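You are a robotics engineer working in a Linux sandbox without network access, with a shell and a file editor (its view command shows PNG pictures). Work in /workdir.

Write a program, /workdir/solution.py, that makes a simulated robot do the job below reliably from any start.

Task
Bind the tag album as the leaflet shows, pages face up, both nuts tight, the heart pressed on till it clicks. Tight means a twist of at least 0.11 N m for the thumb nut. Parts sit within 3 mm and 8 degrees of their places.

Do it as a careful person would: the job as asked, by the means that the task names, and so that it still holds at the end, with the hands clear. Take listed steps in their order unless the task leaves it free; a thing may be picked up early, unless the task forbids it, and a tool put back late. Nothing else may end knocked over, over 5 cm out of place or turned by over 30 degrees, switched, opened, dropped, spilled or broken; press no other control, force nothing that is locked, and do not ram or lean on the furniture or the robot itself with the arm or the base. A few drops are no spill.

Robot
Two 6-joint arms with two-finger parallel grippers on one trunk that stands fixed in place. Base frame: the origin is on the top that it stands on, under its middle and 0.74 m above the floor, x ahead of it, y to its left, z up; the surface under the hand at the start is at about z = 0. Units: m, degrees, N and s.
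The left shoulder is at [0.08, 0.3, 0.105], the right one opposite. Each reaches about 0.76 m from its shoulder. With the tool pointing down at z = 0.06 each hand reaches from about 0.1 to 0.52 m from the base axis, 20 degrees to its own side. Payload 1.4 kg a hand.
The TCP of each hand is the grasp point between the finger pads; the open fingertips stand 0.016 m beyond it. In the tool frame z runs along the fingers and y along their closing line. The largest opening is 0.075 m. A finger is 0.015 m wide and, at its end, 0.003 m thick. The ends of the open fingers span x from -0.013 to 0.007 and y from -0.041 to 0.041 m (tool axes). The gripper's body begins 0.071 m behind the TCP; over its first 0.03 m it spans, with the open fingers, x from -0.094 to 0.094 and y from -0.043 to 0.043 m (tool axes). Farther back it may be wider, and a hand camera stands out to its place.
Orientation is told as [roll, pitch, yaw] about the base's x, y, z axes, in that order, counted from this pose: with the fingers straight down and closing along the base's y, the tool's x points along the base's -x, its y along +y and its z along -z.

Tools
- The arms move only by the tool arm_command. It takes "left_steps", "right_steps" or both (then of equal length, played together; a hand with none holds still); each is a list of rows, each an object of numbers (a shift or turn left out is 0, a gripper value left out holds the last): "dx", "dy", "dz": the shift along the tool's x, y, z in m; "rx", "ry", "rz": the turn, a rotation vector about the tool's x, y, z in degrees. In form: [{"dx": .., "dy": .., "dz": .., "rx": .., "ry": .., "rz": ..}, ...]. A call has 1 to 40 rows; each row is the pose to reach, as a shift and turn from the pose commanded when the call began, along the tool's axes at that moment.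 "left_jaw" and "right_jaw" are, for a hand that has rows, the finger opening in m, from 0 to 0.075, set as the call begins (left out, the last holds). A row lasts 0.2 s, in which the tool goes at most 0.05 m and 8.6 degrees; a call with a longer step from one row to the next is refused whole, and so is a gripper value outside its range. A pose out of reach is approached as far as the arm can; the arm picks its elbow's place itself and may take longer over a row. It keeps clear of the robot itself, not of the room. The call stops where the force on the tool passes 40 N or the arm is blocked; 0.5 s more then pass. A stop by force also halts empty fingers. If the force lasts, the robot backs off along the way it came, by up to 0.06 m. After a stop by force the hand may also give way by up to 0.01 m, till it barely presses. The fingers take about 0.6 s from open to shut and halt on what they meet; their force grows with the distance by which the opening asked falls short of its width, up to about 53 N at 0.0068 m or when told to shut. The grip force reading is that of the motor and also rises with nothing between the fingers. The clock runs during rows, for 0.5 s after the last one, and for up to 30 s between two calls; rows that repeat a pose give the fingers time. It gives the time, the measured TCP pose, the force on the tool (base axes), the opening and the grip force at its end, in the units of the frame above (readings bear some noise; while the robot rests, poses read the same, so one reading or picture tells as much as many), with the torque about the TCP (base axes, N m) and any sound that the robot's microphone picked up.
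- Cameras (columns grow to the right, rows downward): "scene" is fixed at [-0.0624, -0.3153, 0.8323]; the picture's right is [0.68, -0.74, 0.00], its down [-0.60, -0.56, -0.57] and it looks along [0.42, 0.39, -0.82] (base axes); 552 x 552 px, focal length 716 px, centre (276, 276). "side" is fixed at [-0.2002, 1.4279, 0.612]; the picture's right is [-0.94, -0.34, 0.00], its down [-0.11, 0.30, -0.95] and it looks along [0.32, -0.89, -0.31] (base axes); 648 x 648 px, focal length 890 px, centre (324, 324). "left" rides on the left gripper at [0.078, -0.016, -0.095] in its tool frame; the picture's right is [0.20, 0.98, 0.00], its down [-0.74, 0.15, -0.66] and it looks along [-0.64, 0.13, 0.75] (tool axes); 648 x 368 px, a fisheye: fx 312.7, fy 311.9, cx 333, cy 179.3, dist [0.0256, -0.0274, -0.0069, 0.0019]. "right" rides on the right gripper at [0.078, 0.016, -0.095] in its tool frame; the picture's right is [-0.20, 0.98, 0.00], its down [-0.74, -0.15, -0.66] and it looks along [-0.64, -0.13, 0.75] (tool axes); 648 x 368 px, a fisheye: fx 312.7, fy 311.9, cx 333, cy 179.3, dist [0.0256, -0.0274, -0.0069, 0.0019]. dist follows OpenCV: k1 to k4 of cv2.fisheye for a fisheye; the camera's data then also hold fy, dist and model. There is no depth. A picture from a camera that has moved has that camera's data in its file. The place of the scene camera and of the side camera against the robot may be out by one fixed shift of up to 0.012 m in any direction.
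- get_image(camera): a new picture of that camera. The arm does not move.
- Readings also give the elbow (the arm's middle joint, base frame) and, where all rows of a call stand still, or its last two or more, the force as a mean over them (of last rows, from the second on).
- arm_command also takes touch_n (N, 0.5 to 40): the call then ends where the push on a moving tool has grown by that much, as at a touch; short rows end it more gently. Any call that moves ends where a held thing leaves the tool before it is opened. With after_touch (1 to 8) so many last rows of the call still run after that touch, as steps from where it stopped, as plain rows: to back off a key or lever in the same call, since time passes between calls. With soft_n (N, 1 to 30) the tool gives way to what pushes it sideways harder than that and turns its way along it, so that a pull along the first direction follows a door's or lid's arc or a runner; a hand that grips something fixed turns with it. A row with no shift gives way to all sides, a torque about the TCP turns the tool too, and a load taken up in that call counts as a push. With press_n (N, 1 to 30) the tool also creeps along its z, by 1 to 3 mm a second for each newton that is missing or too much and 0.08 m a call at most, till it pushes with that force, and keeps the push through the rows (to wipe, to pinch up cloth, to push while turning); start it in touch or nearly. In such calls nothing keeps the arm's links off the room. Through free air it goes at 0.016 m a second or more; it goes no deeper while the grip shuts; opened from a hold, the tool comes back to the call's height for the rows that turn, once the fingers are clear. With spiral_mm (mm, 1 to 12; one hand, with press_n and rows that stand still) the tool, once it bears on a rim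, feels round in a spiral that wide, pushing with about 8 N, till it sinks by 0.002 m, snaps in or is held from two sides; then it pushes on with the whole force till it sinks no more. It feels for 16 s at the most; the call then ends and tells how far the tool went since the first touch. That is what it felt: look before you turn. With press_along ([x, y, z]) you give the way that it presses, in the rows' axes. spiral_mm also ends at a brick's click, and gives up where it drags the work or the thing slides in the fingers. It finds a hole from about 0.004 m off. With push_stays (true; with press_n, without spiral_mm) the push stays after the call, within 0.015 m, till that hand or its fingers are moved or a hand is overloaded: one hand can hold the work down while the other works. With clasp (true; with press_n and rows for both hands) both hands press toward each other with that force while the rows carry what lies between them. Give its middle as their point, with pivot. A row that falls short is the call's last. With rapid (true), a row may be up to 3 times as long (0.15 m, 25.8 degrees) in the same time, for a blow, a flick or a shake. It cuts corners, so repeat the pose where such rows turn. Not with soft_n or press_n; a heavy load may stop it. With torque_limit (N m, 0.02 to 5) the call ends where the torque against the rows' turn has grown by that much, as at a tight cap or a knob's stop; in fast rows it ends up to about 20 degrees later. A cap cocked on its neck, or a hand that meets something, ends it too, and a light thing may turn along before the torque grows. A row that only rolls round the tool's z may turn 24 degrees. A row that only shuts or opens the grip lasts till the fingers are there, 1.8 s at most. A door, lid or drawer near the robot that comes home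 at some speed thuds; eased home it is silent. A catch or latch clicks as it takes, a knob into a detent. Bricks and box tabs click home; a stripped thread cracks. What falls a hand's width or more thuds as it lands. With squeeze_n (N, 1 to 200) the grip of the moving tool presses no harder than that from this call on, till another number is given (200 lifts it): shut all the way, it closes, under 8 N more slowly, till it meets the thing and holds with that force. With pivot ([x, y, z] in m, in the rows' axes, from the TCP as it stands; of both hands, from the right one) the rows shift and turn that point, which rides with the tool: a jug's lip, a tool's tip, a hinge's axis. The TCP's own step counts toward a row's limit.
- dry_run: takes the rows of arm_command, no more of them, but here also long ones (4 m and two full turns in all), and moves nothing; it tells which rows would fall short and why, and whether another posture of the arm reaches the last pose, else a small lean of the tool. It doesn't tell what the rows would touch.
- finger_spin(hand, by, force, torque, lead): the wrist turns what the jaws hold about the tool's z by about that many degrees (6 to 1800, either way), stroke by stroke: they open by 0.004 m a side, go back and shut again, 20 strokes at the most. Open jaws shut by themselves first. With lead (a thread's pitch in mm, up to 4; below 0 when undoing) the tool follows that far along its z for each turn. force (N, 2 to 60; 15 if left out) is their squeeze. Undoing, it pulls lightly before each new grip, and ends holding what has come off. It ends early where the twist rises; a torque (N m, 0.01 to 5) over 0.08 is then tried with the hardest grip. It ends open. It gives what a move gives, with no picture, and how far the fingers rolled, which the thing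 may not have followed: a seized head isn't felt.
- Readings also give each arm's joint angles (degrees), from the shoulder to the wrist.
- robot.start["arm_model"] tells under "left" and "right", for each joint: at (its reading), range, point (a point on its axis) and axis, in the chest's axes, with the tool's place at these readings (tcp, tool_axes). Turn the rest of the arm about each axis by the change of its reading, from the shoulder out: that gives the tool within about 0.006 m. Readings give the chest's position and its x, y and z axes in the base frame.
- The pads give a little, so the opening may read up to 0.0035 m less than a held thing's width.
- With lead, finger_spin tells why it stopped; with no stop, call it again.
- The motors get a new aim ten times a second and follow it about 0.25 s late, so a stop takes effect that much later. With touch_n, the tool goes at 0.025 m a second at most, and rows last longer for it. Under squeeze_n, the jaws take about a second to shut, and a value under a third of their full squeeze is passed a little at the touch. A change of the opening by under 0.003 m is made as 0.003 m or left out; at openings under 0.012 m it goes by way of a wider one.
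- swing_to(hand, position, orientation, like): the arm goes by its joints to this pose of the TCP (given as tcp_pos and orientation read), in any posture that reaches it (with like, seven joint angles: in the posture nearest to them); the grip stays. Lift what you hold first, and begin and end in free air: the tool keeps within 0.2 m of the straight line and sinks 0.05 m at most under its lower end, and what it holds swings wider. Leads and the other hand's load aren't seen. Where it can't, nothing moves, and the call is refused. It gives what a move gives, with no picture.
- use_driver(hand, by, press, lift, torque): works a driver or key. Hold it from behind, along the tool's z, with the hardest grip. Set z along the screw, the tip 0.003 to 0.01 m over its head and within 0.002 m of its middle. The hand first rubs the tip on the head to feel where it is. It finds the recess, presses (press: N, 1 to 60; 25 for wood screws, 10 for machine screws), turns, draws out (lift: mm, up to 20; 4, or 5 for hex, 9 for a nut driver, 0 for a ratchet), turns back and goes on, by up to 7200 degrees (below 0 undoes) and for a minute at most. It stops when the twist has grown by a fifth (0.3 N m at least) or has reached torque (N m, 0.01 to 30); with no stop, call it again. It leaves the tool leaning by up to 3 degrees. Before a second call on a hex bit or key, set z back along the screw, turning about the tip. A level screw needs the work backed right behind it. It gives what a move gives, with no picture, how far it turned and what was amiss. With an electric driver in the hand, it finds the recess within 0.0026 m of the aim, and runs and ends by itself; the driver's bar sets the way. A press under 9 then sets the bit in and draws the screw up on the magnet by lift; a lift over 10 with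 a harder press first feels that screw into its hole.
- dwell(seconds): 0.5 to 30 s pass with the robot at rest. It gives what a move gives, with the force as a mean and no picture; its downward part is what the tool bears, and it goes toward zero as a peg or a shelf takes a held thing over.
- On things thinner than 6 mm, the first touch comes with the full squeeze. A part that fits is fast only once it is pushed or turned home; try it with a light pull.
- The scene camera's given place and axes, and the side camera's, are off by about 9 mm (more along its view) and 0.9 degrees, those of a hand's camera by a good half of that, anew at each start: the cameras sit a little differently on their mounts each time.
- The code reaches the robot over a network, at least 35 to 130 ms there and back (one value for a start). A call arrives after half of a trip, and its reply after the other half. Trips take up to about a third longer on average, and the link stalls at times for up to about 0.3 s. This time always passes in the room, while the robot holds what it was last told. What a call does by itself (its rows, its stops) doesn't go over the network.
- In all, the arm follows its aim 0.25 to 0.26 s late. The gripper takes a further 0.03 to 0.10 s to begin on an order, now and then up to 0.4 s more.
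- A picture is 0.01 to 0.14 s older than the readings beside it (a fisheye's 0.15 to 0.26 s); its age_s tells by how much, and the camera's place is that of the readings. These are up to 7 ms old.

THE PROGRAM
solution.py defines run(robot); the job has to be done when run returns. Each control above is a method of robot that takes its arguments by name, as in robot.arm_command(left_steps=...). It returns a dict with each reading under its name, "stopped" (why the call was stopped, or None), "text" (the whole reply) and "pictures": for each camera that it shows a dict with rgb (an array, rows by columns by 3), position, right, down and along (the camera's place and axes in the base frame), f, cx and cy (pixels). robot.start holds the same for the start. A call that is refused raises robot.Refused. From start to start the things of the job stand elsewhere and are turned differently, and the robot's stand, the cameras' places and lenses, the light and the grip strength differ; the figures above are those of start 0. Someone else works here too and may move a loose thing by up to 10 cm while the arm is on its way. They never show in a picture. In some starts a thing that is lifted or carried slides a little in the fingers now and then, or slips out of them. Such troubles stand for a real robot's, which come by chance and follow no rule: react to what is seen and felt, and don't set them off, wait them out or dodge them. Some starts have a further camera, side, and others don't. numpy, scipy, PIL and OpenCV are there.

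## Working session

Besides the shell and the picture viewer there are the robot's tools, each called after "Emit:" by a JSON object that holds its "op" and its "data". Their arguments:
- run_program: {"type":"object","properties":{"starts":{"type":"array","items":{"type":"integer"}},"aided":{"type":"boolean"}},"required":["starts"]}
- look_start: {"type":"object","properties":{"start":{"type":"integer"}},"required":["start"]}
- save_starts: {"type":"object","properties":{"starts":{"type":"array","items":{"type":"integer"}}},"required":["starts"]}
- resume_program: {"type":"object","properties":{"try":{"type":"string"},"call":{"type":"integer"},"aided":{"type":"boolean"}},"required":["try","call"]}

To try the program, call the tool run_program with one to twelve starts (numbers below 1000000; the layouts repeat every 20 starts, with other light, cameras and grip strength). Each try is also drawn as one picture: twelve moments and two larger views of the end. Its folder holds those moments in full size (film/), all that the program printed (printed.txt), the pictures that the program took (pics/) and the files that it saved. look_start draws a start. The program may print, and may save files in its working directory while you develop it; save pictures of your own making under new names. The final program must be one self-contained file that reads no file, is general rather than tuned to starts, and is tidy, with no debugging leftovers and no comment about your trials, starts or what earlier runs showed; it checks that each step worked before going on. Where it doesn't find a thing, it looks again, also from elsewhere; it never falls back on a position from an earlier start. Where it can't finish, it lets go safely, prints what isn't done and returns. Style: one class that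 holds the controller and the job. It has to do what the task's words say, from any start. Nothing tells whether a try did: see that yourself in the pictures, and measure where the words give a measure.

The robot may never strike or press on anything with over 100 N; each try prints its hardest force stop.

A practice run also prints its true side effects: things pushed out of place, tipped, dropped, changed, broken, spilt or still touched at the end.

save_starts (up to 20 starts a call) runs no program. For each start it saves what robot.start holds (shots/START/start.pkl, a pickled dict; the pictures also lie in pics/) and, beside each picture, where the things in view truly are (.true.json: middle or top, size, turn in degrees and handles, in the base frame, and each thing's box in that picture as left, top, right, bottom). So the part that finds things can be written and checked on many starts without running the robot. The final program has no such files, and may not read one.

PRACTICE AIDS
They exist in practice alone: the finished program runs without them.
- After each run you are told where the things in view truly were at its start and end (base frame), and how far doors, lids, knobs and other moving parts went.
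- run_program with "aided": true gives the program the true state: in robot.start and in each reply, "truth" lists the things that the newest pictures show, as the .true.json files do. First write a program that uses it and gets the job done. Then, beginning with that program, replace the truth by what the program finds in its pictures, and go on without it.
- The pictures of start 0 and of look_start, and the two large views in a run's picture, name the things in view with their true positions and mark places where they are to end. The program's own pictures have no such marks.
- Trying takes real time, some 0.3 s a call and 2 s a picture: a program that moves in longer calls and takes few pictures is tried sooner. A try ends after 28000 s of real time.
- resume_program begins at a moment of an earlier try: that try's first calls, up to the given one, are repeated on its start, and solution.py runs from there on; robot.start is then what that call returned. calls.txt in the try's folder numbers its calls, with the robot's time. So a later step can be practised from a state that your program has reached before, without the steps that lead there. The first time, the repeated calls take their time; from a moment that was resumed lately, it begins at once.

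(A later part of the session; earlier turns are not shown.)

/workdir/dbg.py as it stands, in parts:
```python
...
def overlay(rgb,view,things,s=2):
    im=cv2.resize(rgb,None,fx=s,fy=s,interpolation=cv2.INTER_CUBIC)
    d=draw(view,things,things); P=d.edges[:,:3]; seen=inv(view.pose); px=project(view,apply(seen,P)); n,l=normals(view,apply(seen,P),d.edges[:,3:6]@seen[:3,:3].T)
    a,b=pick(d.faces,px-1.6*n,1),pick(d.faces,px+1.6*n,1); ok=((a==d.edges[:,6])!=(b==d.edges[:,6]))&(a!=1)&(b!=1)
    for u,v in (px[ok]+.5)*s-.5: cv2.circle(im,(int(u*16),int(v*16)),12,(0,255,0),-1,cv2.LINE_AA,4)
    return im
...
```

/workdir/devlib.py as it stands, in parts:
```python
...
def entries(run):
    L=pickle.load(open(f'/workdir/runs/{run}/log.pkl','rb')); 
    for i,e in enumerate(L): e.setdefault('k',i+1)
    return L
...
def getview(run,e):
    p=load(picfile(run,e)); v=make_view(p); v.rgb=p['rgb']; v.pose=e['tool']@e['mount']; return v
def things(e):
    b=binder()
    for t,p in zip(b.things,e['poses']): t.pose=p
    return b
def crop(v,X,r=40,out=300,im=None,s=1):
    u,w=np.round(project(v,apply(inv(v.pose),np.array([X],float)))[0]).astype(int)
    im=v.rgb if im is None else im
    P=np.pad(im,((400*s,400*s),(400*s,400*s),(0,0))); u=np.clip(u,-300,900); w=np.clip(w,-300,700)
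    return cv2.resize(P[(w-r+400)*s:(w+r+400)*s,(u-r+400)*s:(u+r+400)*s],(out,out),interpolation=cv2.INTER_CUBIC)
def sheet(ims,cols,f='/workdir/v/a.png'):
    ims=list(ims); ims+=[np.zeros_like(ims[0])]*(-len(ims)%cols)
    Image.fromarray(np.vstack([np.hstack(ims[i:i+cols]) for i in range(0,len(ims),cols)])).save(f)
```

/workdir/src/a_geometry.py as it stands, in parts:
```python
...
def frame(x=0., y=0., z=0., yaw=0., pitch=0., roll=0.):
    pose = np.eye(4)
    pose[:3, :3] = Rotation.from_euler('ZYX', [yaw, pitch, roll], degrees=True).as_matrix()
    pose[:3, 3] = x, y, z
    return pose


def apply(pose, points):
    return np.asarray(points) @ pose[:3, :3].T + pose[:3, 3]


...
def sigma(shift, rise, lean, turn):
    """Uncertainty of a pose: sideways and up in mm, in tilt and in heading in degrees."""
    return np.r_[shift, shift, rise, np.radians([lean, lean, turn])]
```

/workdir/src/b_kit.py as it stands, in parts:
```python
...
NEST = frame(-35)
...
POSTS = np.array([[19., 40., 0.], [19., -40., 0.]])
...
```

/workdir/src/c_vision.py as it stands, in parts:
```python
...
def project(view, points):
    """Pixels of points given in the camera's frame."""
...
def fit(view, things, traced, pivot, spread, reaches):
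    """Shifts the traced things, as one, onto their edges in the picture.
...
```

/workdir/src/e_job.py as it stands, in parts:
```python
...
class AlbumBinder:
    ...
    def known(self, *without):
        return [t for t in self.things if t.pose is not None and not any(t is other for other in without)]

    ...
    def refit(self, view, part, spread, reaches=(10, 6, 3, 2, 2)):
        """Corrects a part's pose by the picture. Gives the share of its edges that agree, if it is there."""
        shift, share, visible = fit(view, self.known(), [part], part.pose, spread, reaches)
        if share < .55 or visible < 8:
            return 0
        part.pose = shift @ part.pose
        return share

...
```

```bash
cd /workdir; cat src/e_job.py src/f_run.py
```

```text
# ------------------------------------------------------------------- the job

TIP = 17.  # how far the fingertips stand beyond the TCP
TRAVEL_HEIGHT = 100.  # of the TCP in the base frame: fingers and load pass over the posts
OPEN_BY = 16.  # how much wider than a part the fingers open to take it
SQUEEZE = 15  # N
SHAKE = (.9, -.8, .7, -.6, .5, -.42, .34, -.26, .18, -.1, 0, 0, 0)  # degrees; lets the joints' friction go


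def hand_points(opening):
    """Points on the fingers and on the front of the gripper and its camera, in the tool's frame."""
    ridges = fingers(opening) + [0, 0, TIP - FINGER_DEPTHS[0]]
    shares = np.linspace(0, 1, 5)[:, None, None, None, None]
    rings = ridges + shares * (np.roll(ridges, 1, 1) - ridges)
    skin = rings[..., :-1, :] + shares[..., None] * np.diff(rings, axis=3)
    body = list(product(np.linspace(-96, 110, 12), np.linspace(-46, 46, 5), [-70]))
    return np.vstack([skin.reshape(-1, 3), body])


def grips(headings, shifts, leans, depths, middle=0.):
    """Poses of the tool on a part, plainest first, with the fingertips at a depth over its foot."""
    poses = []
    for depth, lean, shift, yaw in sorted(product(depths, leans, shifts, headings),
                                          key=lambda g: 20 * g[0] + abs(g[1]) + abs(g[2]) / 2):
        turned = frame(0, 0, 0, yaw, lean) @ DOWN
        tips = apply(turned, hand_points(0))
        pad = apply(turned, [0, 0, TIP - 3])
        poses.append(frame(middle - pad[0], shift - pad[1], depth - tips[:, 2].min()) @ turned)
    return poses


def paced(poses, stride):
    """Rows through these poses, eased in and out, at most a stride apart."""
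    steps = [gap(a, b) for a, b in zip(poses, poses[1:])]
    marks = np.cumsum([0] + [max(norm(s[:3]) / stride, np.degrees(norm(s[3:])) / 7.5, 1e-3) for s in steps])
    count = int(np.ceil(marks[-1] * np.pi / 2))
    places = np.interp(marks[-1] * (1 - np.cos(np.arange(1, count) * np.pi / count)) / 2, marks, range(len(poses)))
    return [nudge(poses[int(place)], steps[int(place)] * (place % 1)) for place in places] + poses[-1:]


def shaken(pose, size):
    """Rows that rock the tool about its TCP, less and less."""
    axis = pose[:3, :3] @ [1, 1, 0] + [0, 0, 1.5]
    return [nudge(pose, np.r_[0, 0, 0, axis * np.radians(angle * size)]) for angle in SHAKE]


class Setback(Exception):
    """A step has not worked."""


class AlbumBinder:
    """Holds the robot, what is known of the kit, and the steps of the job."""

    def __init__(self, robot):
        self.robot = robot
        chest = frame(*np.array(robot.start['chest position']) * 1000)
        chest[:3, :3] = np.transpose(robot.start['chest axes'])
        self.arms = [Record(name=name, side=side, chain=make_chain(robot.start['arm_model'][name], chest),
                            mount=None, held=None, grip=None, sightings=[], errors=np.zeros(len(ERROR_SIGMA)))
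                     for name, side in (('left', 1), ('right', -1))]
        self.take_readings(robot.start)
        for arm in self.arms:
            arm.aim = arm.read
        self.origin = None  # the board's pose in the base frame

        self.board = Record(shape=board_shape(), pose=np.eye(4))
        self.nest = Record(shape=nest_shape(), pose=NEST)
        self.back = Record(shape=sheet_shape(KRAFT, 3.5, tag_marks(PAGES['green'][2]), False), pose=NEST)
        self.posts = Record(shape=posts_shape(), pose=NEST)
        fittings = Record(shape=fittings_shape(), pose=np.eye(4))

        leans, turn = (0, -12, 12, -24, 24), range(-180, 180, 10)
        strip = dict(name='spine strip', shape=strip_shape(), width=16, rest=np.eye(4), headings=range(-90, 90, 5),
                     spread=sigma(4, 2, 2, 5), grips=grips((90, -90), (0, 14, -14), leans, [.7]))
        sheet = dict(width=56, rest=np.eye(4), headings=turn, spread=sigma(4, 2, 2, 5),
                     grips=grips((90, -90), (0, 20, -20, 38, -38), leans, (-2, .7)))
        nut = dict(name='thumb nut', shape=nut_shape(), width=20, rest=np.eye(4), headings=[0],
                   spread=sigma(4, .4, 1, .01), grips=grips(range(-180, 180, 30), [0], (0, -12, -24), [7]))
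        self.strips = [Record(pose=frame(-65, -115 - 46 * k, SEAT, 90), **strip) for k in range(4)]
        self.sheets = [Record(name=name + ' page', shape=sheet_shape(colour, 3.5, tag_marks(tags)),
                              pose=frame(x, 200, SEAT), **sheet) for name, (colour, x, tags) in PAGES.items()]
        self.sheets.append(Record(name='front cover', pose=frame(95, -195, SEAT), **sheet,
                                  shape=sheet_shape(KRAFT, COVER_LABEL, [(put(box(5.7, 9.2), *SLOT), DARK)])))
        self.nuts = [Record(pose=None, **nut) for _ in POSTS]
        self.heart = Record(name='heart', shape=heart_shape(), pose=None, width=28, rest=HEART_REST, headings=turn,
                            spread=sigma(4, .5, 2, 12), grips=grips((0, 180), [0], range(-39, 40, 13), [2], 5))
        self.things = [self.board, fittings, self.nest, self.back, self.posts,
                       *self.strips, *self.sheets, *self.nuts, self.heart]

    # ---- where the hands are

    def take_readings(self, reply):
        for arm in self.arms:
            roll, pitch, yaw = reply[arm.name + '_orientation']
            arm.read = frame(*np.array(reply[arm.name + '_tcp_pos']) * 1000, yaw, pitch, roll) @ DOWN
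            arm.joints = np.radians(reply[arm.name + '_joint angles'])[JOINTS]
            arm.opening = reply[arm.name + '_gripper_width'] * 1000

    def learn(self, arm, tool):
        """Learns from a sighting of the tool how the arm's readings err."""
        terms, error = error_terms(arm.chain, arm.joints), gap(arm.read, self.origin @ tool)
        arm.sightings.append(Record(joints=arm.joints, terms=terms, error=error))
        noise = sigma(.7, .5, .15, .2)
        slopes = np.vstack([seen.terms / noise[:, None] for seen in arm.sightings])
        errors = np.concatenate([seen.error / noise for seen in arm.sightings])
        arm.errors = np.linalg.solve(slopes.T @ slopes + np.diag(ERROR_SIGMA ** -2), slopes.T @ errors)

    def reading_error(self, arm, joints):
        """The learnt error, and near the last sighting also what that left unexplained."""
        error = error_terms(arm.chain, joints) @ arm.errors
        for last in arm.sightings[-1:]:
            nearness = np.exp(-norm(np.degrees(joints - last.joints) / 40) ** 2)
            error += nearness * (last.error - last.terms @ arm.errors)
        return error

    def tool(self, arm):
        """Where the tool truly is."""
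        return inv(self.origin) @ nudge(arm.read, self.reading_error(arm, arm.joints))

    def as_read(self, arm, tool):
        """What the readings will be with the tool truly at this pose, or None if it is out of reach."""
        true = self.origin @ tool
        read = nudge(true, -self.reading_error(arm, arm.joints))
        for _ in range(2):
            joints = inverse(arm.chain, read)
            if joints is None:
                return None
            read = nudge(true, -self.reading_error(arm, joints))
        return read

    # ---- moving

    @staticmethod
    def rows(arm, poses):
        steps = [untwist(inv(arm.aim) @ pose) * np.repeat([.001, 180 / np.pi], 3) for pose in poses]
        return {arm.name + '_steps': [dict(zip(('dx', 'dy', 'dz', 'rx', 'ry', 'rz'), s.tolist())) for s in steps]}

    def command(self, arm, poses, opening=None, **options):
        """Runs through poses given as readings. Gives the last reply."""
        if opening is not None:
            options[arm.name + '_jaw'] = min(opening, 75) / 1000
        for first in range(0, len(poses), 40):
            some = poses[first:first + 40]
            reply = self.robot.arm_command(**self.rows(arm, some), **options)
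            self.take_readings(reply)
            if reply['stopped']:
                arm.aim = arm.read
                break
            arm.aim = some[-1]
        return reply

    def over(self, arm, read):
        """A pose at travel height over this one, leaning outward as far as reach demands."""
        pose = raised(read, max(0, TRAVEL_HEIGHT - read[2, 3]))
        outward = (read[:3, 3] - arm.chain.points[0]) * [1, 1, 0]
        axis = np.cross(outward, [0, 0, 1]) / norm(outward)
        for lean in range(0, 40, 4):
            leaning = nudge(pose, np.r_[0, 0, 0, axis * np.radians(lean)])
            if leeway(arm.chain, inverse(arm.chain, leaning)) > 2:
                return leaning
        raise Setback('a place is out of reach')

    def route(self, arm, read):
        """Poses up from where the hand is, across by the joints, and down to a pose."""
        start, end = (inverse(arm.chain, self.over(arm, pose)) for pose in (arm.aim, read))
        across = [forward(arm.chain, joints)[0] for joints in np.linspace(start, end, 10)]
        return [arm.aim, *(raised(pose, max(0, TRAVEL_HEIGHT - pose[2, 3])) for pose in across), read]

    def settle(self, arm, poses, shake, opening=None, **options):
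        """Runs through the poses and rocks to rest. The next move makes up for what it ends short."""
        reply = self.command(arm, poses + shaken(poses[-1], shake), opening, **options)
        if reply['stopped']:
            raise Setback(f"the {arm.name} arm was stopped: {reply['stopped']}")
        short = gap(arm.aim, arm.read)
        arm.aim = nudge(arm.aim, short * (1 if norm(short[:3]) > 2.5 else .5))

    def travel(self, arm, read, opening=None):
        """Takes the tool over the kit to a pose given as a reading."""
        if read is None:
            raise Setback('a place is out of reach')
        self.settle(arm, paced(self.route(arm, read), 36), .8, opening)

    def approach(self, arm, tool, stride):
        read = self.as_read(arm, tool)
        if read is None:
            raise Setback('a place is out of reach')
        return paced([arm.aim, read], stride)

    def move(self, arm, tool, shake=1., stride=8):
        """Takes the tool straight to a true pose near by."""
        self.settle(arm, self.approach(arm, tool, stride), shake)

    def park(self, arm):
        self.travel(arm, frame(270, 390 * arm.side, 165, 15 * arm.side, -12) @ DOWN)

    # ---- seeing

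    def known(self, *without):
        return [t for t in self.things if t.pose is not None and not any(t is other for other in without)]

    def picture(self, arm):
        """A view from the arm's camera. The first clear one also tells how the camera sits on the tool."""
        view = make_view(self.robot.get_image(camera=arm.name)['pictures'][arm.name])
        if arm.mount is None:
            mount, share = fit_fingers(view, inv(arm.read) @ view.pose, arm.opening)
            if share < .6:
                raise Setback(f'the {arm.name} camera does not show the fingers clearly')
            arm.mount = mount
        return view

    def locate(self, arm, view, near):
        """Corrects the view's pose by the things at rest. Tells whether they were found."""
        def settle_on(pose):
            view.pose = pose
            if arm.held:
                arm.held.pose = pose @ inv(arm.mount) @ inv(arm.grip)

        resting, expected = self.known(arm.held), view.pose
        for rough in (False, True) if near else (True,):
            settle_on(expected)
            if rough:
                settle_on(inv(fit_patches(view, resting)) @ expected)
            spread = CAMERA_SIGMA if rough else sigma(3, 3, .6, .6)
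            shift, share, visible = fit(view, self.known(), resting, view.pose, spread, (7, 4, 2.5, 2))
            if share > .55 and visible > 30:
                settle_on(inv(shift) @ view.pose)
                return True
        settle_on(expected)
        return False

    def look(self, arm):
        """A picture that tells where the tool is, and how a held part sits in it."""
        view = self.picture(arm)
        view.pose = self.tool(arm) @ arm.mount
        if not self.locate(arm, view, len(arm.sightings) > 1):
            raise Setback(f'the {arm.name} camera cannot make out the kit')
        self.learn(arm, view.pose @ inv(arm.mount))
        if arm.held:
            self.check_grip(arm, view)
        return view

    def refit(self, view, part, spread, reaches=(10, 6, 3, 2, 2)):
        """Corrects a part's pose by the picture. Gives the share of its edges that agree, if it is there."""
        shift, share, visible = fit(view, self.known(), [part], part.pose, spread, reaches)
        if share < .55 or visible < 8:
            return 0
        part.pose = shift @ part.pose
        return share

    def see(self, view, part):
        """Like refit, for a loose part. One that lies flat on the board or on its seat is taken to lie just so."""
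        share = self.refit(view, part, part.spread)
        for level in (0, SEAT):
            if share and tilt(part.pose) < 2.5 and abs(part.pose[2, 3] - level) < 1.6:
                part.pose = frame(*part.pose[:2, 3], level, heading(part.pose))
                self.refit(view, part, sigma(2, .02, .02, 2), (4, 2))
        return share

    def check_grip(self, arm, view):
        part = arm.held
        if arm.opening < part.width - 6:
            raise Setback(f'the {part.name} is not in the fingers')
        if not (self.refit(view, part, sigma(1.5, 1.5, 3, 2), (5, 3, 2, 2))
                or self.refit(view, part, sigma(5, 4, 10, 5), (20, 14, 10, 6, 3, 2, 2))):
            raise Setback(f'the {part.name} has shifted in the fingers')
        arm.grip = inv(part.pose) @ view.pose @ inv(arm.mount)

    def find_board(self):
        album = self.nest.shape + self.back.shape
        for (x, y, yaw), arm in product(((300, 250, -70), (260, 130, -40), (360, 330, -50)), self.arms):
            self.travel(arm, frame(x, y * arm.side, 150, yaw * arm.side, -6) @ DOWN, 75)
            try:
                view = self.picture(arm)
            except Setback:
                continue
            camera = view.pose = arm.read @ arm.mount
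            for pose in spot(view, album, frame(z=11), range(-40, 41, 8), [], overhead(350, 0, 600, 900, 2.5)):
                view.pose = NEST @ inv(pose) @ camera
                if self.locate(arm, view, False):
                    yaw = heading(camera @ inv(view.pose))
                    x, y, _ = camera[:3, 3] - apply(frame(yaw=yaw), view.pose[:3, 3])
                    self.origin = frame(x, y, 11, yaw)
                    self.learn(arm, view.pose @ inv(arm.mount))
                    return
            self.park(arm)
        raise Setback('the kit board is nowhere to be seen')

    def lookout(self, arm, x, y):
        """Takes the arm to where its camera has this place of the board well in view."""
        place = apply(self.origin, [x, y, 0])
        toward = place - arm.chain.points[0]
        yaw = np.degrees(np.arctan2(toward[1], toward[0]))
        radius = np.clip(norm(toward[:2]) - 30, 190, 370)
        stand = arm.chain.points[0] + apply(frame(yaw=yaw), [radius, 0, 0])
        self.travel(arm, self.over(arm, frame(max(stand[0], 200), stand[1], 135, yaw) @ DOWN), 75)
        return self.look(arm)

    def search(self, view, part):
        """Seeks a part all over the board in this picture. Tells whether it was found."""
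        area, found = overhead(0, 0, 380, 620, 1.5), []
        for pose in spot(view, part.shape, part.rest, part.headings, self.known(part, self.board), area):
            part.pose = pose
            found.append((self.see(view, part), part.pose))
        share, pose = max(found, key=lambda one: one[0], default=(0, None))
        part.pose = pose if share else None
        return share > 0

    def survey(self, parts):
        """Looks over the board, from one place after another, till all these parts are found."""
        for places in (((40, 90), (20, -40)), ((-70, 170), (110, 0), (-90, -20), (90, 210))):
            for arm in self.arms:
                for x, y in places:
                    if all(part.pose is not None for part in parts) and len(arm.sightings) > 1:
                        break
                    try:
                        view = self.lookout(arm, x, y * arm.side)
                    except Setback:
                        continue
                    for part in parts:
                        if part.pose is None:
                            self.search(view, part)
                self.park(arm)
        for part in parts:
            if part.pose is None:
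                raise Setback(f'the {part.name} is nowhere to be seen')

    # ---- planning

    def terrain(self, part):
        """A function that tells how high the things, other than this part, stand at given points."""
        area = overhead(0, 0, 400, 660, 1)
        drawing = draw(area, self.known(part))
        heights = cv2.dilate(drawing.heights[drawing.faces], np.ones((3, 3)))

        def height(points):
            leaflet = (points[:, 0] - 160) * 1.4
            beside = np.where(abs(points[:, 1]) > 305, 95, -11)
            kit = pick(heights, project(area, apply(inv(area.pose), points)), -11)
            return np.max([kit, leaflet, beside], 0)
        return height

    def reaches(self, arm, tool, room):
        """Whether the arm has this many degrees to spare at a pose and just above it."""
        read = self.as_read(arm, tool)
        return read is not None and all(leeway(arm.chain, inverse(arm.chain, raised(read, up))) > room for up in (0, 25))

    def keeps_clear(self, arm, tool):
        """Whether the way to a pose, and a little around it, keeps the robot clear of itself."""
        read = self.as_read(arm, tool)
        poses = self.route(arm, read)[1:] + [frame(x, y) @ read for x, y in ((-4, -4), (-4, 4), (4, 0))]
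        return 'every row is in reach' in self.robot.dry_run(**self.rows(arm, poses))['text']

    def way(self, part, start, ends, choice):
        """An arm, a grip and one of the ends with which the part can be carried from the start."""
        height, hand = self.terrain(part), hand_points(part.width + OPEN_BY)
        for room, grip in product((12, 4), choice):
            points = apply(start @ grip, hand)
            if (points[:, 2] - height(points)).min() < .3:
                continue
            for arm in self.arms:
                if not self.reaches(arm, start @ grip, room):
                    continue
                for end in ends:
                    if (self.reaches(arm, end @ grip, room)
                            and self.keeps_clear(arm, start @ grip) and self.keeps_clear(arm, end @ grip)):
                        return arm, grip, end
        return None

    # ---- handling

    def take(self, arm, part, grip):
        """Looks at the part once more, grips it and lifts it."""
        self.travel(arm, self.as_read(arm, raised(part.pose @ grip, 25)), part.width + OPEN_BY)
        for _ in range(5):
            if not self.see(self.look(arm), part):
                name, part.pose = part.name, None
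                raise Setback(f'the {name} is no longer where it was')
            miss = untwist(inv(self.tool(arm)) @ part.pose @ grip)
            if norm(miss[:2]) < 1.5 and abs(miss[2]) < .7:
                break
            self.move(arm, part.pose @ grip, .8)
        self.command(arm, [arm.aim] * 6, 0, squeeze_n=SQUEEZE)
        arm.held, arm.grip = part, inv(part.pose) @ self.tool(arm)
        self.move(arm, raised(self.tool(arm), 22))
        self.look(arm)

    def release(self, arm):
        """Opens the fingers a little and lifts them clear."""
        part, arm.held = arm.held, None
        self.command(arm, [arm.aim] * 4, part.width + 9)
        self.move(arm, raised(self.tool(arm), 35), .5, 12)

    def align(self, arm, goal, marks):
        """Brings the held part's marks over those of the goal."""
        part = arm.held
        for attempt in range(8):
            self.move(arm, goal @ arm.grip)
            self.look(arm)
            miss = apply(part.pose, marks) - apply(goal, marks)
            if norm(miss[:, :2], axis=1).max() < .6 + .06 * attempt and abs(miss[:, 2]).max() < 1.3:
                return
        raise Setback(f'the {part.name} does not come to rest over its place')

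    def thread(self, arm, goal, marks, floor):
        """Lowers the held part over both posts, till it lies or the fingertips near the floor."""
        part, hover = arm.held, raised(goal, POST_TOP + 2.5 - goal[2, 3])
        self.travel(arm, self.as_read(arm, raised(hover, 10) @ arm.grip))
        self.look(arm)
        for _ in range(4):
            self.align(arm, hover, marks)
            self.move(arm, raised(hover, -9) @ arm.grip, .6, 2)
            self.look(arm)
            if apply(part.pose, marks)[:, 2].max() < POST_TOP - 3:
                break
            self.move(arm, raised(self.tool(arm), 10), .5)
        else:
            raise Setback(f'the {part.name} does not go over the posts')
        tips = apply(goal @ arm.grip, hand_points(part.width))[:, 2].min()
        self.move(arm, raised(goal, max(0, floor + .8 - tips)) @ arm.grip, .6, 4)
        self.release(arm)

    # ---- the steps

    def stack(self, part, level):
        """Puts a strip or a sheet on the posts, with its foot at this height."""
        is_strip = part.width < 20
        if part.pose is None:
            self.survey([part])
        places = [frame(POSTS[0, 0], 0, level, yaw) for yaw in (0, 180)] if is_strip else [frame(z=level)]
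        arm, grip, goal = self.way(part, part.pose, [self.posts.pose @ place for place in places], part.grips)
        self.take(arm, part, grip)
        self.thread(arm, goal, POSTS * [not is_strip, 1, 1], level + 3.5 if is_strip else level - STRIP)
        part.pose = goal
        view = self.look(arm)
        self.refit(view, part, sigma(1, 2, 2, 1))
        self.refit(view, self.posts, sigma(.4, .01, .01, .3), (3, 2, 2))
        self.park(arm)


def run(robot):
    AlbumBinder(robot).run()
```

```bash
cd /workdir; cat dbg.py ex2.py show.py devlib.py lib.py; tail -30 runs/012_start0/calls.txt; python show.py 012_start0 158 160 164
```

```text
# ======== development only
import pickle as _pk, time as _tm, traceback as _tb
np.set_printoptions(precision=2,suppress=True,linewidth=200)
def overlay(rgb,view,things,s=2):
    im=cv2.resize(rgb,None,fx=s,fy=s,interpolation=cv2.INTER_CUBIC)
    d=draw(view,things,things); P=d.edges[:,:3]; seen=inv(view.pose); px=project(view,apply(seen,P)); n,l=normals(view,apply(seen,P),d.edges[:,3:6]@seen[:3,:3].T)
    a,b=pick(d.faces,px-1.6*n,1),pick(d.faces,px+1.6*n,1); ok=((a==d.edges[:,6])!=(b==d.edges[:,6]))&(a!=1)&(b!=1)
    for u,v in (px[ok]+.5)*s-.5: cv2.circle(im,(int(u*16),int(v*16)),12,(0,255,0),-1,cv2.LINE_AA,4)
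    return im
LOG=[]
class Spy:
    def __init__(s,r): s.r=r; s.start=r.start; s.Refused=r.Refused; s.n=0; s.pic=None; s.truth=None; s.k=-1; s.t=0
    def __getattr__(s,k):
        f=getattr(s.r,k)
        def g(**kw):
            s.n+=1; o=f(**kw); s.t=o.get('t',s.t); s.last=o
            if k=='get_image': s.k+=1; s.truth=o.get('truth'); s.pic=list(o['pictures'].values())[0]
            elif k!='dry_run' and (o.get('stopped') or k!='arm_command' or 'sound' in o['text'].lower() or 'heard' in o['text'].lower()):
                print('   [%d %s]'%(s.n,k),o.get('stopped'),'|',' / '.join(l for l in o['text'].split('\n') if not l.startswith(('left_','right_','chest','t:')))[:400])
            return o
        return g
class Dev(AlbumBinder):
    def look(self,arm):
        pred=self.tool(arm); ok=False
        try:
            v=super().look(arm); ok=True; return v
        finally:
            now=self.tool(arm); e=gap(pred,now)
            LOG.append(dict(n=self.robot.n,k=self.robot.k,arm=arm.name,ok=ok,tool=now,pred=pred,mount=arm.mount,read=arm.read,joints=arm.joints,opening=arm.opening,origin=self.origin,
                poses=[t.pose for t in self.things],held=None if not arm.held else [t is arm.held for t in self.things].index(True),grip=arm.grip))
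            if VERBOSE: print('  look',self.robot.n,arm.name,ok,'tcp',now[:3,3],'err',e[:3],np.degrees(e[3:]))
    def refit(self,view,part,spread,reaches=(10,6,3,2,2)):
        shift,share,visible=fit(view,self.known(),[part],part.pose,spread,reaches); before=part.pose
        r=super().refit(view,part,spread,reaches)
        if VERBOSE and (r or len(reaches)!=5): print('    refit %s share %.2f vis %.0f'%(getattr(part,'name','posts'),share,visible),(shift@before)[:3,3],Rotation.from_matrix((shift@before)[:3,:3]).as_euler('ZYX',degrees=True),self.versus(part) if r else '')
        if LOG and LOG[-1]['k']==self.robot.k: LOG[-1]['poses']=[t.pose for t in self.things]
        return r
    def take(self,arm,part,grip):
        print('TAKE',self.robot.n,part.name,arm.name,'grip',grip[:3,3],Rotation.from_matrix((grip@DOWN)[:3,:3]).as_euler('ZYX',degrees=True))
        super().take(arm,part,grip); print('  held: opening %.1f grip'%arm.opening,arm.grip[:3,3],Rotation.from_matrix((arm.grip@DOWN)[:3,:3]).as_euler('ZYX',degrees=True))
    def versus(self,part):
        T=self.robot.truth
        if not T or not hasattr(part,'name'): return ''
        B=[t for t in self.robot.start['truth'] if 'board' in t['name']]
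        if not B: return ''
        mid={'spine strip':2,'front cover':4.5,'thumb nut':6,'heart':2}.get(part.name,3.25)
        c=apply(part.pose,[0,0,mid])+np.r_[np.array(B[0]['centre'][:2])*1000,11]
        d=min((c-np.array(t['centre'])*1000 for t in T),key=norm)
        return 'vs %s'%d if norm(d)<8 else ''
VERBOSE=True
def run(robot):
    b=Dev(Spy(robot))
    try: main(b)
    except Exception: print(_tb.format_exc())
    finally: _pk.dump(LOG,open('log.pkl','wb')); print('cpu',_tm.process_time(),'t',b.robot.t)
def main(b):
    b.find_board(); b.park(b.arms[1]); b.survey([*b.nuts,b.heart])
    for k in range(4):
        b.stack(b.strips[k],3+7*k); b.stack(b.sheets[k],7+7*k)
from devlib import *
import sys
run=sys.argv[1]; ns=list(map(int,sys.argv[2:])); E={e['n']:e for e in entries(run)}; o=[]
for n in ns:
    e=E[n]; v=getview(run,e); b=things(e); o.append(overlay(v.rgb,v,b.known(),2)[:620,150:1150])
sheet(o,2)
from lib import *
import pickle,json,glob
from PIL import Image
from tk import load
np.set_printoptions(precision=2,suppress=True,linewidth=200)
exec(open('/workdir/dbg.py').read().split('LOG=[]')[0])
class FakeRobot:
    def __init__(s): s.start=pickle.load(open('/workdir/shots/0/start.pkl','rb'))
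def binder(): return AlbumBinder(FakeRobot())
def entries(run):
    L=pickle.load(open(f'/workdir/runs/{run}/log.pkl','rb')); 
    for i,e in enumerate(L): e.setdefault('k',i+1)
    return L
def picfile(run,e):
    return sorted([f for f in glob.glob(f"/workdir/runs/{run}/pics/*.png") if '/000_' not in f],key=lambda f:int(f.split('/')[-1].split('_')[0]))[e['k']]
def getview(run,e):
    p=load(picfile(run,e)); v=make_view(p); v.rgb=p['rgb']; v.pose=e['tool']@e['mount']; return v
def things(e):
    b=binder()
    for t,p in zip(b.things,e['poses']): t.pose=p
    return b
def crop(v,X,r=40,out=300,im=None,s=1):
    u,w=np.round(project(v,apply(inv(v.pose),np.array([X],float)))[0]).astype(int)
    im=v.rgb if im is None else im
    P=np.pad(im,((400*s,400*s),(400*s,400*s),(0,0))); u=np.clip(u,-300,900); w=np.clip(w,-300,700)
    return cv2.resize(P[(w-r+400)*s:(w+r+400)*s,(u-r+400)*s:(u+r+400)*s],(out,out),interpolation=cv2.INTER_CUBIC)
def sheet(ims,cols,f='/workdir/v/a.png'):
    ims=list(ims); ims+=[np.zeros_like(ims[0])]*(-len(ims)%cols)
    Image.fromarray(np.vstack([np.hstack(ims[i:i+cols]) for i in range(0,len(ims),cols)])).save(f)
# dev loader
import glob
exec(''.join(open(f).read() for f in sorted(glob.glob('/workdir/src/[a-z]_*.py'))))
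135 376.5 s arm_command
136 376.7 s get_image
137 380.5 s arm_command
138 380.6 s get_image
139 385.8 s arm_command
140 385.9 s get_image
141 390.3 s arm_command
142 392.0 s arm_command
143 396.2 s arm_command
144 396.3 s get_image
145 405.1 s arm_command
146 405.3 s dry_run
147 405.5 s dry_run
148 413.5 s arm_command
149 413.6 s get_image
150 418.4 s arm_command
151 418.6 s get_image
152 422.1 s arm_command
153 426.4 s arm_command
154 426.5 s get_image
155 432.9 s arm_command
156 433.1 s get_image
157 437.1 s arm_command
158 437.2 s get_image
159 442.5 s arm_command
160 442.6 s get_image
161 447.0 s arm_command
162 448.7 s arm_command
163 452.9 s arm_command
164 453.0 s get_image
```

View /workdir/v/a.png

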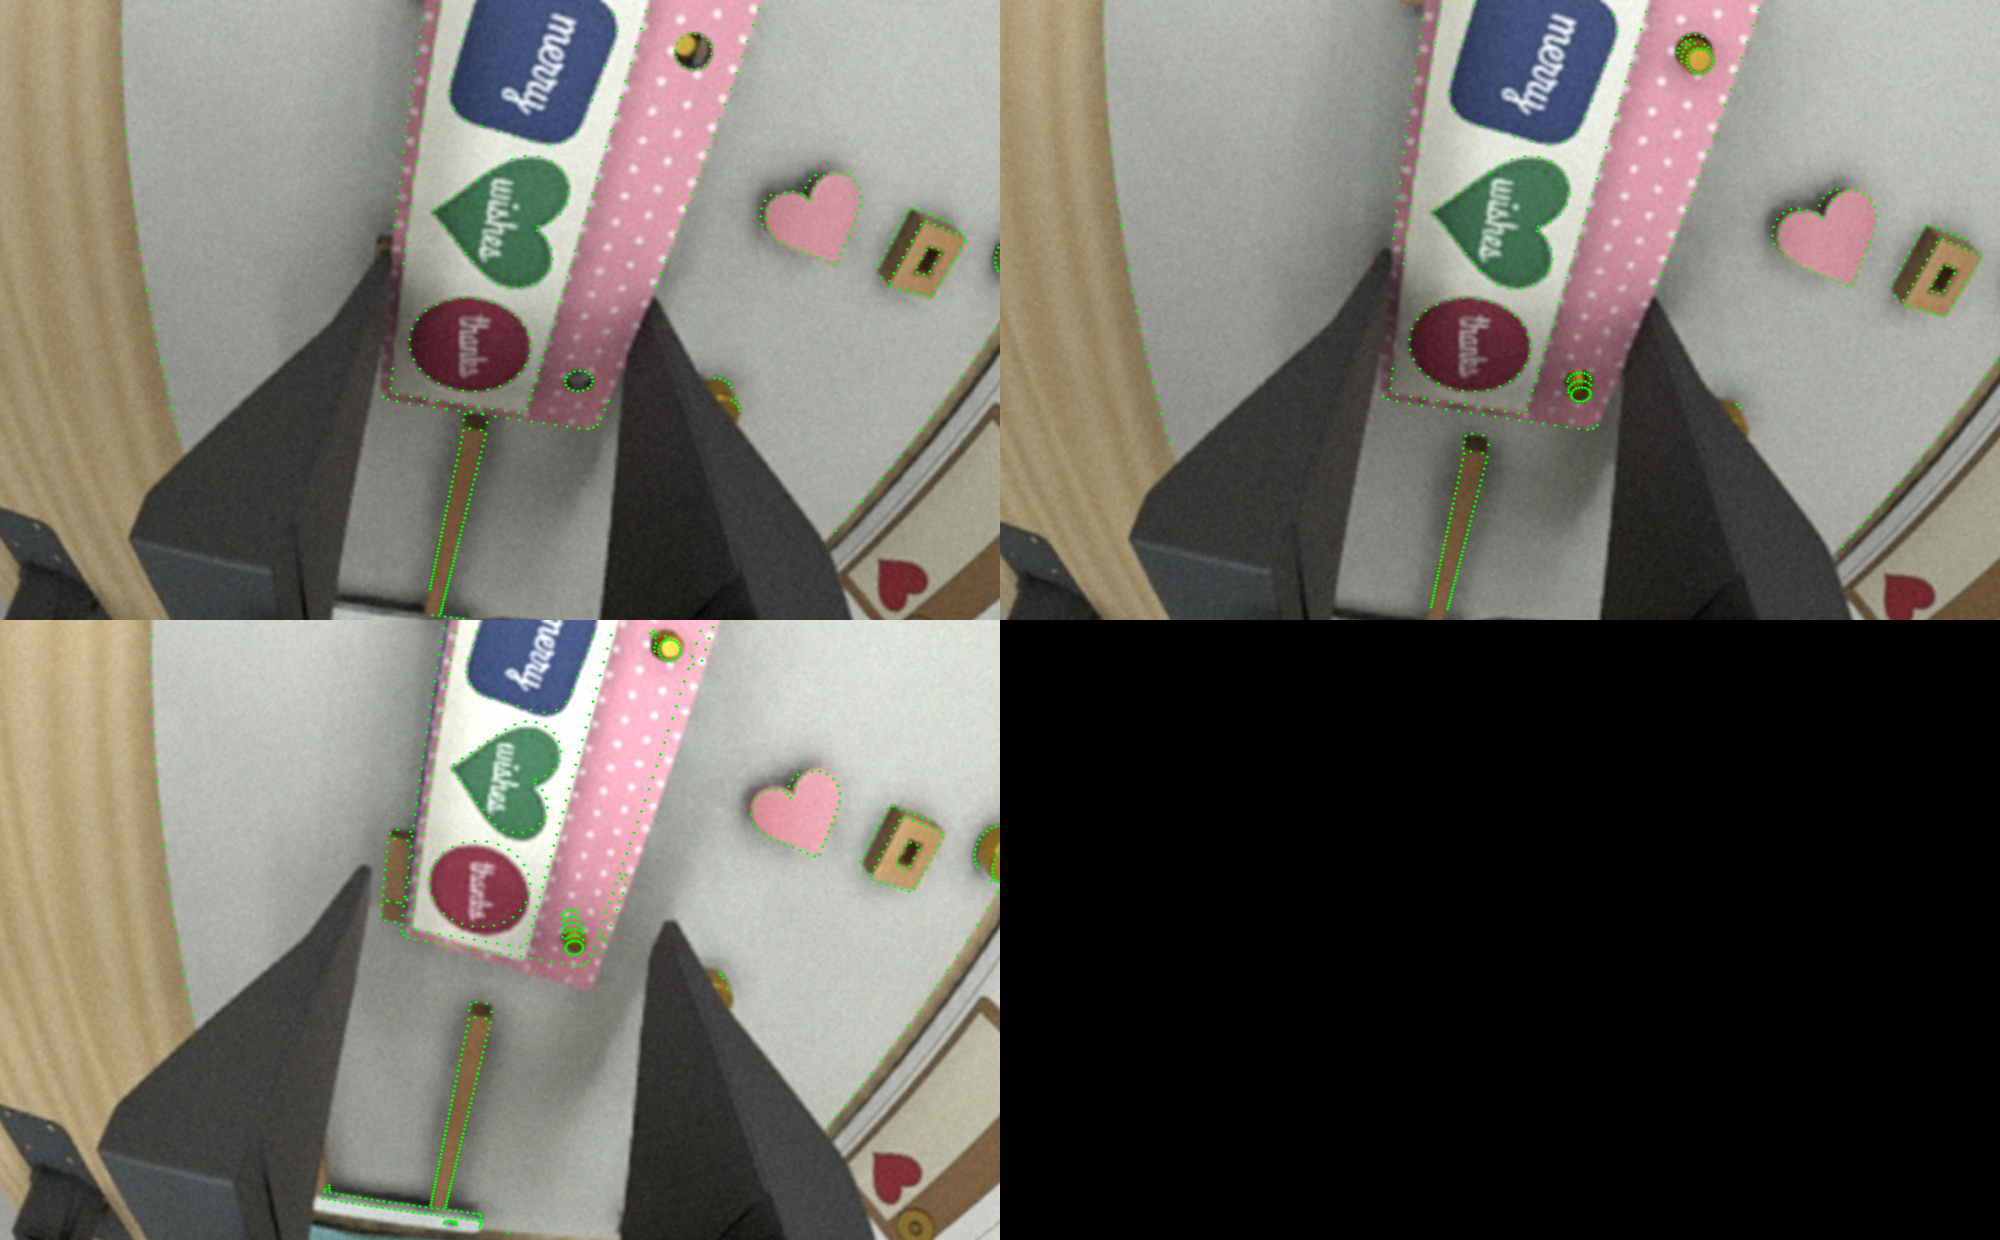

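```bash
cd /workdir; ls runs/012_start0 runs/012_start0/film; cat > u4.py <<'E'
from devlib import *
run='012_start0'; E={e['n']:e for e in entries(run)}
e=E[164]; v=getview(run,e); b=things(e)
p=b.sheets[2]
print(p.pose)
p.pose=frame(-35,0,25,0,-8)
rest=b.known(p)
sh,share,vis=fit(v,b.known(),rest,v.pose,sigma(3,3,.6,.6),(7,4,2.5,2)); print(share,vis); v.pose=inv(sh)@v.pose
print(b.refit(v,p,sigma(3,8,10,3),(14,10,6,3,2,2)), p.pose[:3,3], Rotation.from_matrix(p.pose[:3,:3]).as_euler('ZYX',degrees=True), apply(p.pose,POSTS))
for n in sorted(E):
    if n>=147: print(n,E[n]['tool'][:3,3],E[n]['read'][:3,3])
E
python u4.py; grep -n "\[[0-9]* arm\|\[[0-9]* " runs/012_start0/printed.txt | grep -v "look\|refit\|TAKE\|held" | head
```

```text
runs/012_start0:
calls.txt
film
film.png
log.pkl
pics
printed.txt
solution.py

runs/012_start0/film:
00_0s.png
01_17s.png
02_53s.png
03_82s.png
04_105s.png
05_136s.png
06_168s.png
07_219s.png
08_265s.png
09_312s.png
10_396s.png
11_453s.png
[[  1.     0.    -0.   -34.84]
 [ -0.     1.    -0.    -0.02]
 [  0.     0.     1.    21.  ]
 [  0.     0.     0.     1.  ]]
0.5708646560544528 154.3911305290867
0.9276491118735941 [-34.11  -0.44  26.6 ] [ -0.07 -13.88  -0.06] [[-15.6   39.54  31.12]
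 [-15.72 -40.46  31.2 ]]
149 [100.72 180.74  46.67] [471.9 250.6  56.7]
151 [100.3  179.81  23.49] [471.4 250.1  33.7]
154 [ 99.95 179.45  44.21] [471.1 249.6  53.7]
156 [-34.33 -19.54  63.21] [337.1  50.7  75.3]
158 [-34.42 -20.57  54.65] [336.8  49.6  66.8]
160 [-35.31 -19.62  45.18] [336.   50.2  57.3]
164 [-35.14 -20.21  70.18] [336.4  50.1  82.3]
```

```bash
cd /workdir; cat > u5.py <<'E'
from devlib import *
run='012_start0'; L=entries(run); o=[]
for e in L[:40]:
    if not e['ok']: continue
    cam=(e['tool']@e['mount'])
    for P in apply(NEST,POSTS):
        X=P+[0,0,28]; d=X-cam[:3,3]; r=norm(d); el=np.degrees(np.arcsin(-d[2]/r))
        v=getview(run,e); px=project(v,apply(inv(v.pose),np.array([X])))[0]
        if r<175 and el<62 and 20<px[0]<630 and 20<px[1]<350:
            im=crop(v,X,24,400).copy(); cv2.putText(im,'%d r%.0f el%.0f'%(e['n'],r,el),(5,20),0,.6,(255,0,0),2); o.append(im)
print(len(o)); sheet(o[:20],5)
E
python u5.py
```

```text
16
```

View /workdir/v/a.png

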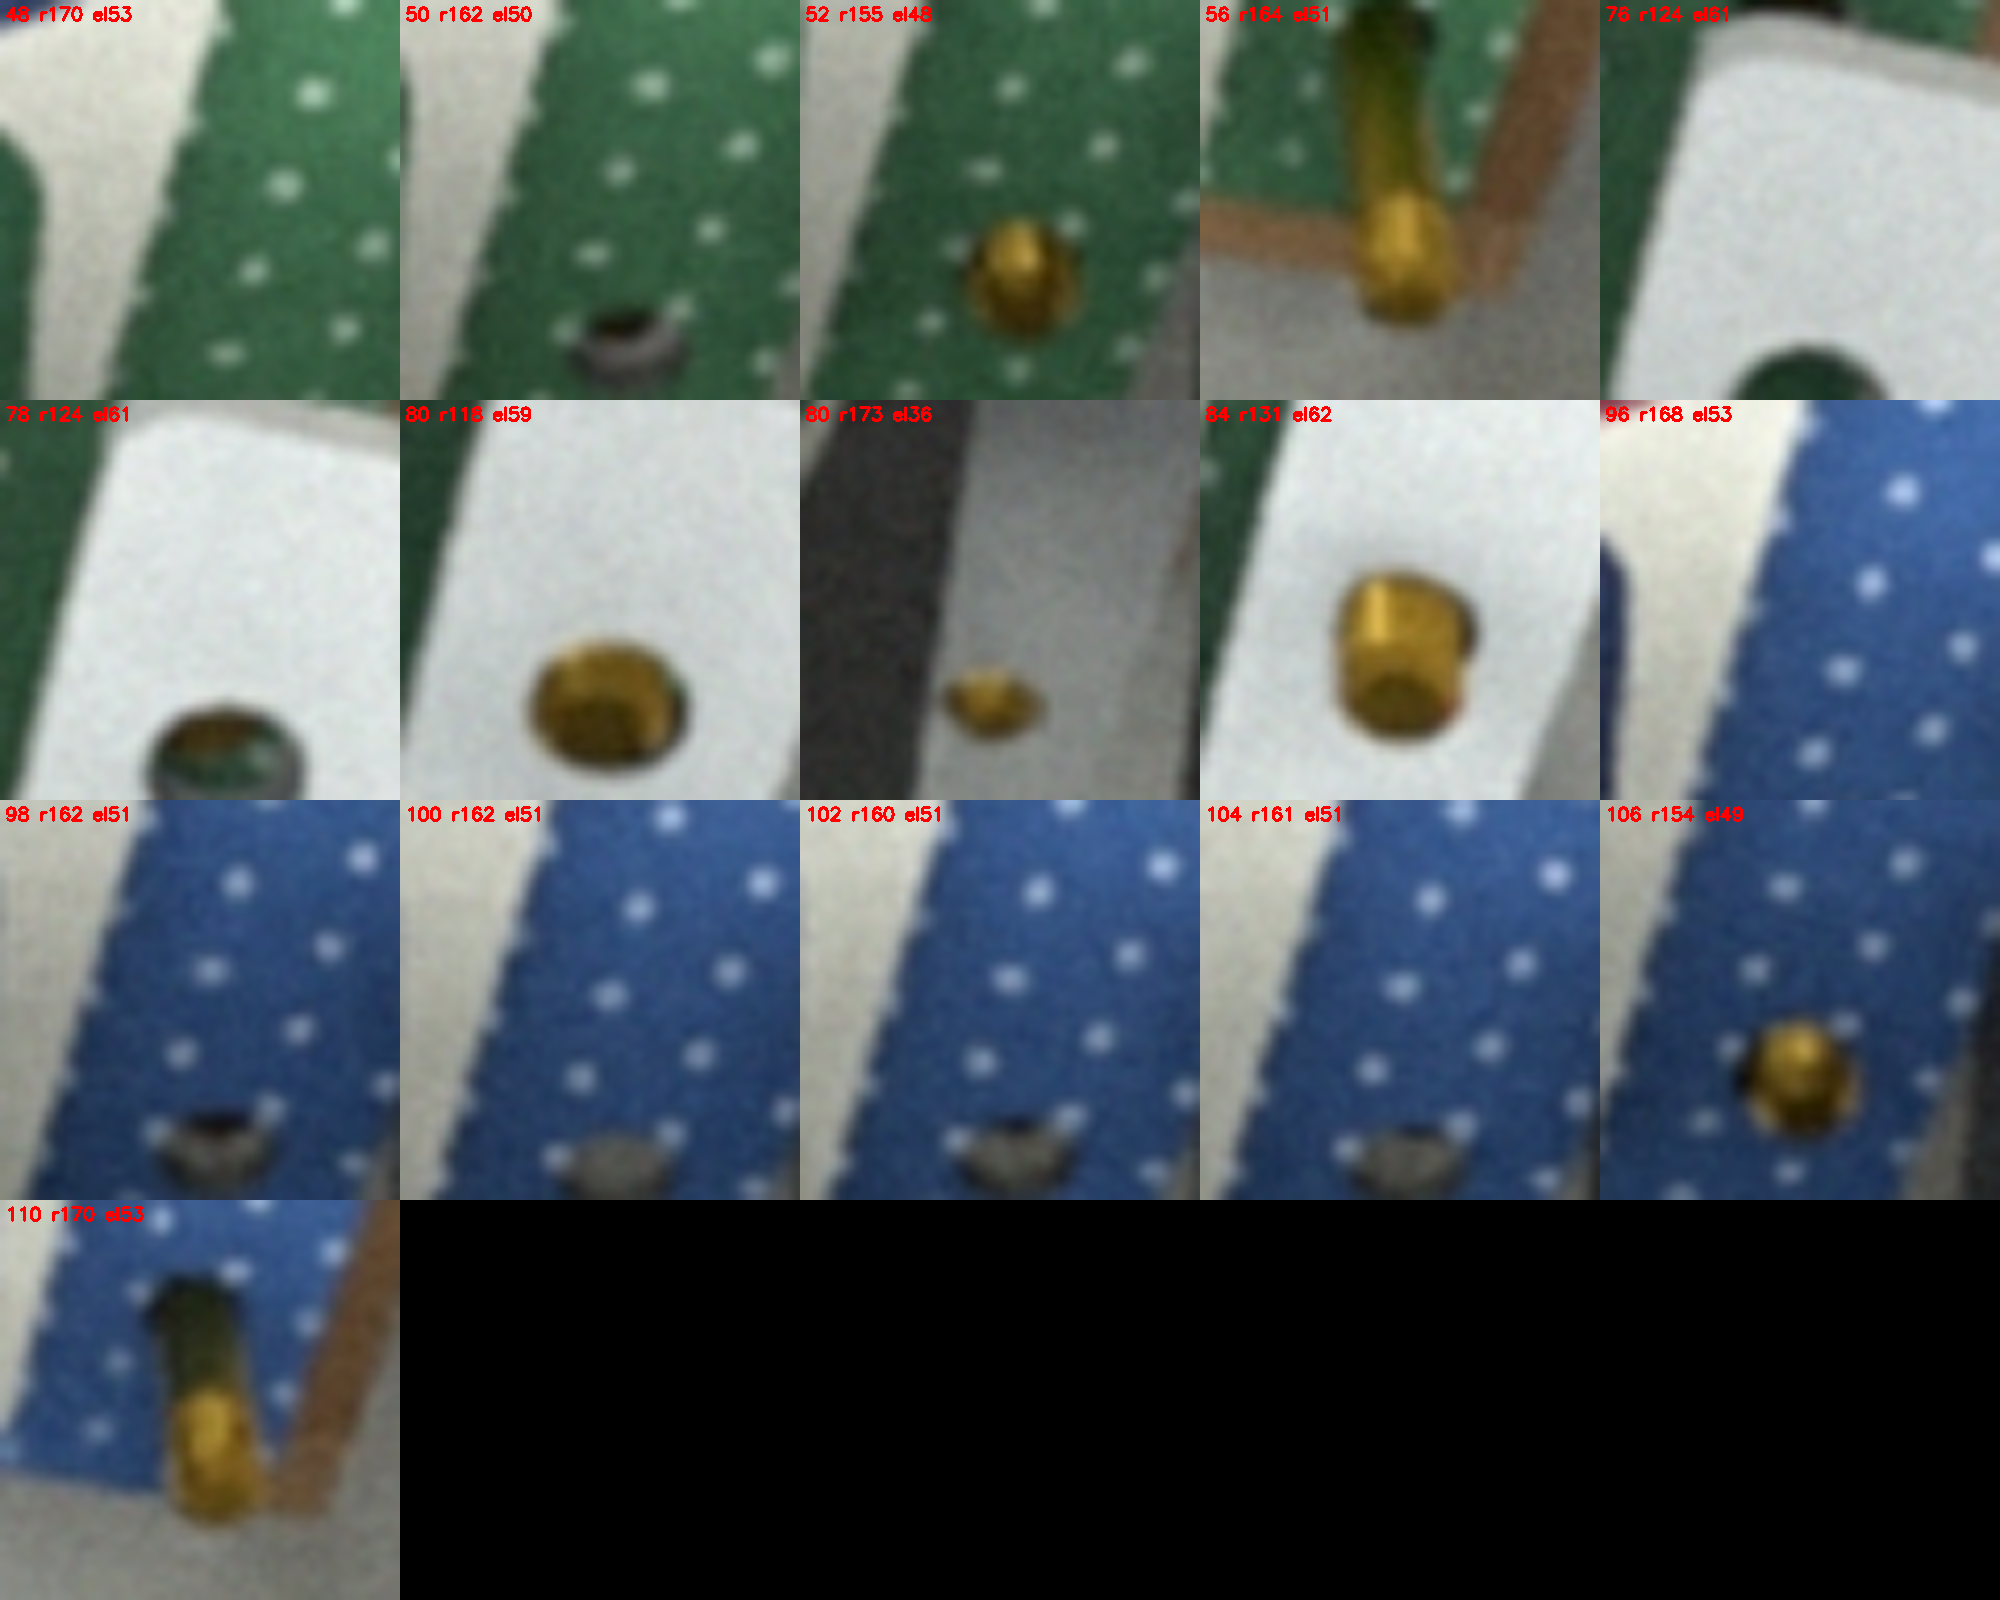

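```bash
cd /workdir; cat > u6.py <<'E'
from devlib import *
run='012_start0'; E={e['n']:e for e in entries(run)}; o=[]
for n in (115,117,120,124,140,144):
    e=E[n]; v=getview(run,e); b=things(e); im=overlay(v.rgb,v,b.known(),3)
    s=b.strips[2]
    for y in (45,-40):
        o.append(crop(v,apply(s.pose,[0,y,4]),55,495,im,3))
sheet(o,4)
E
python u6.py
```

```text
(no output)
```

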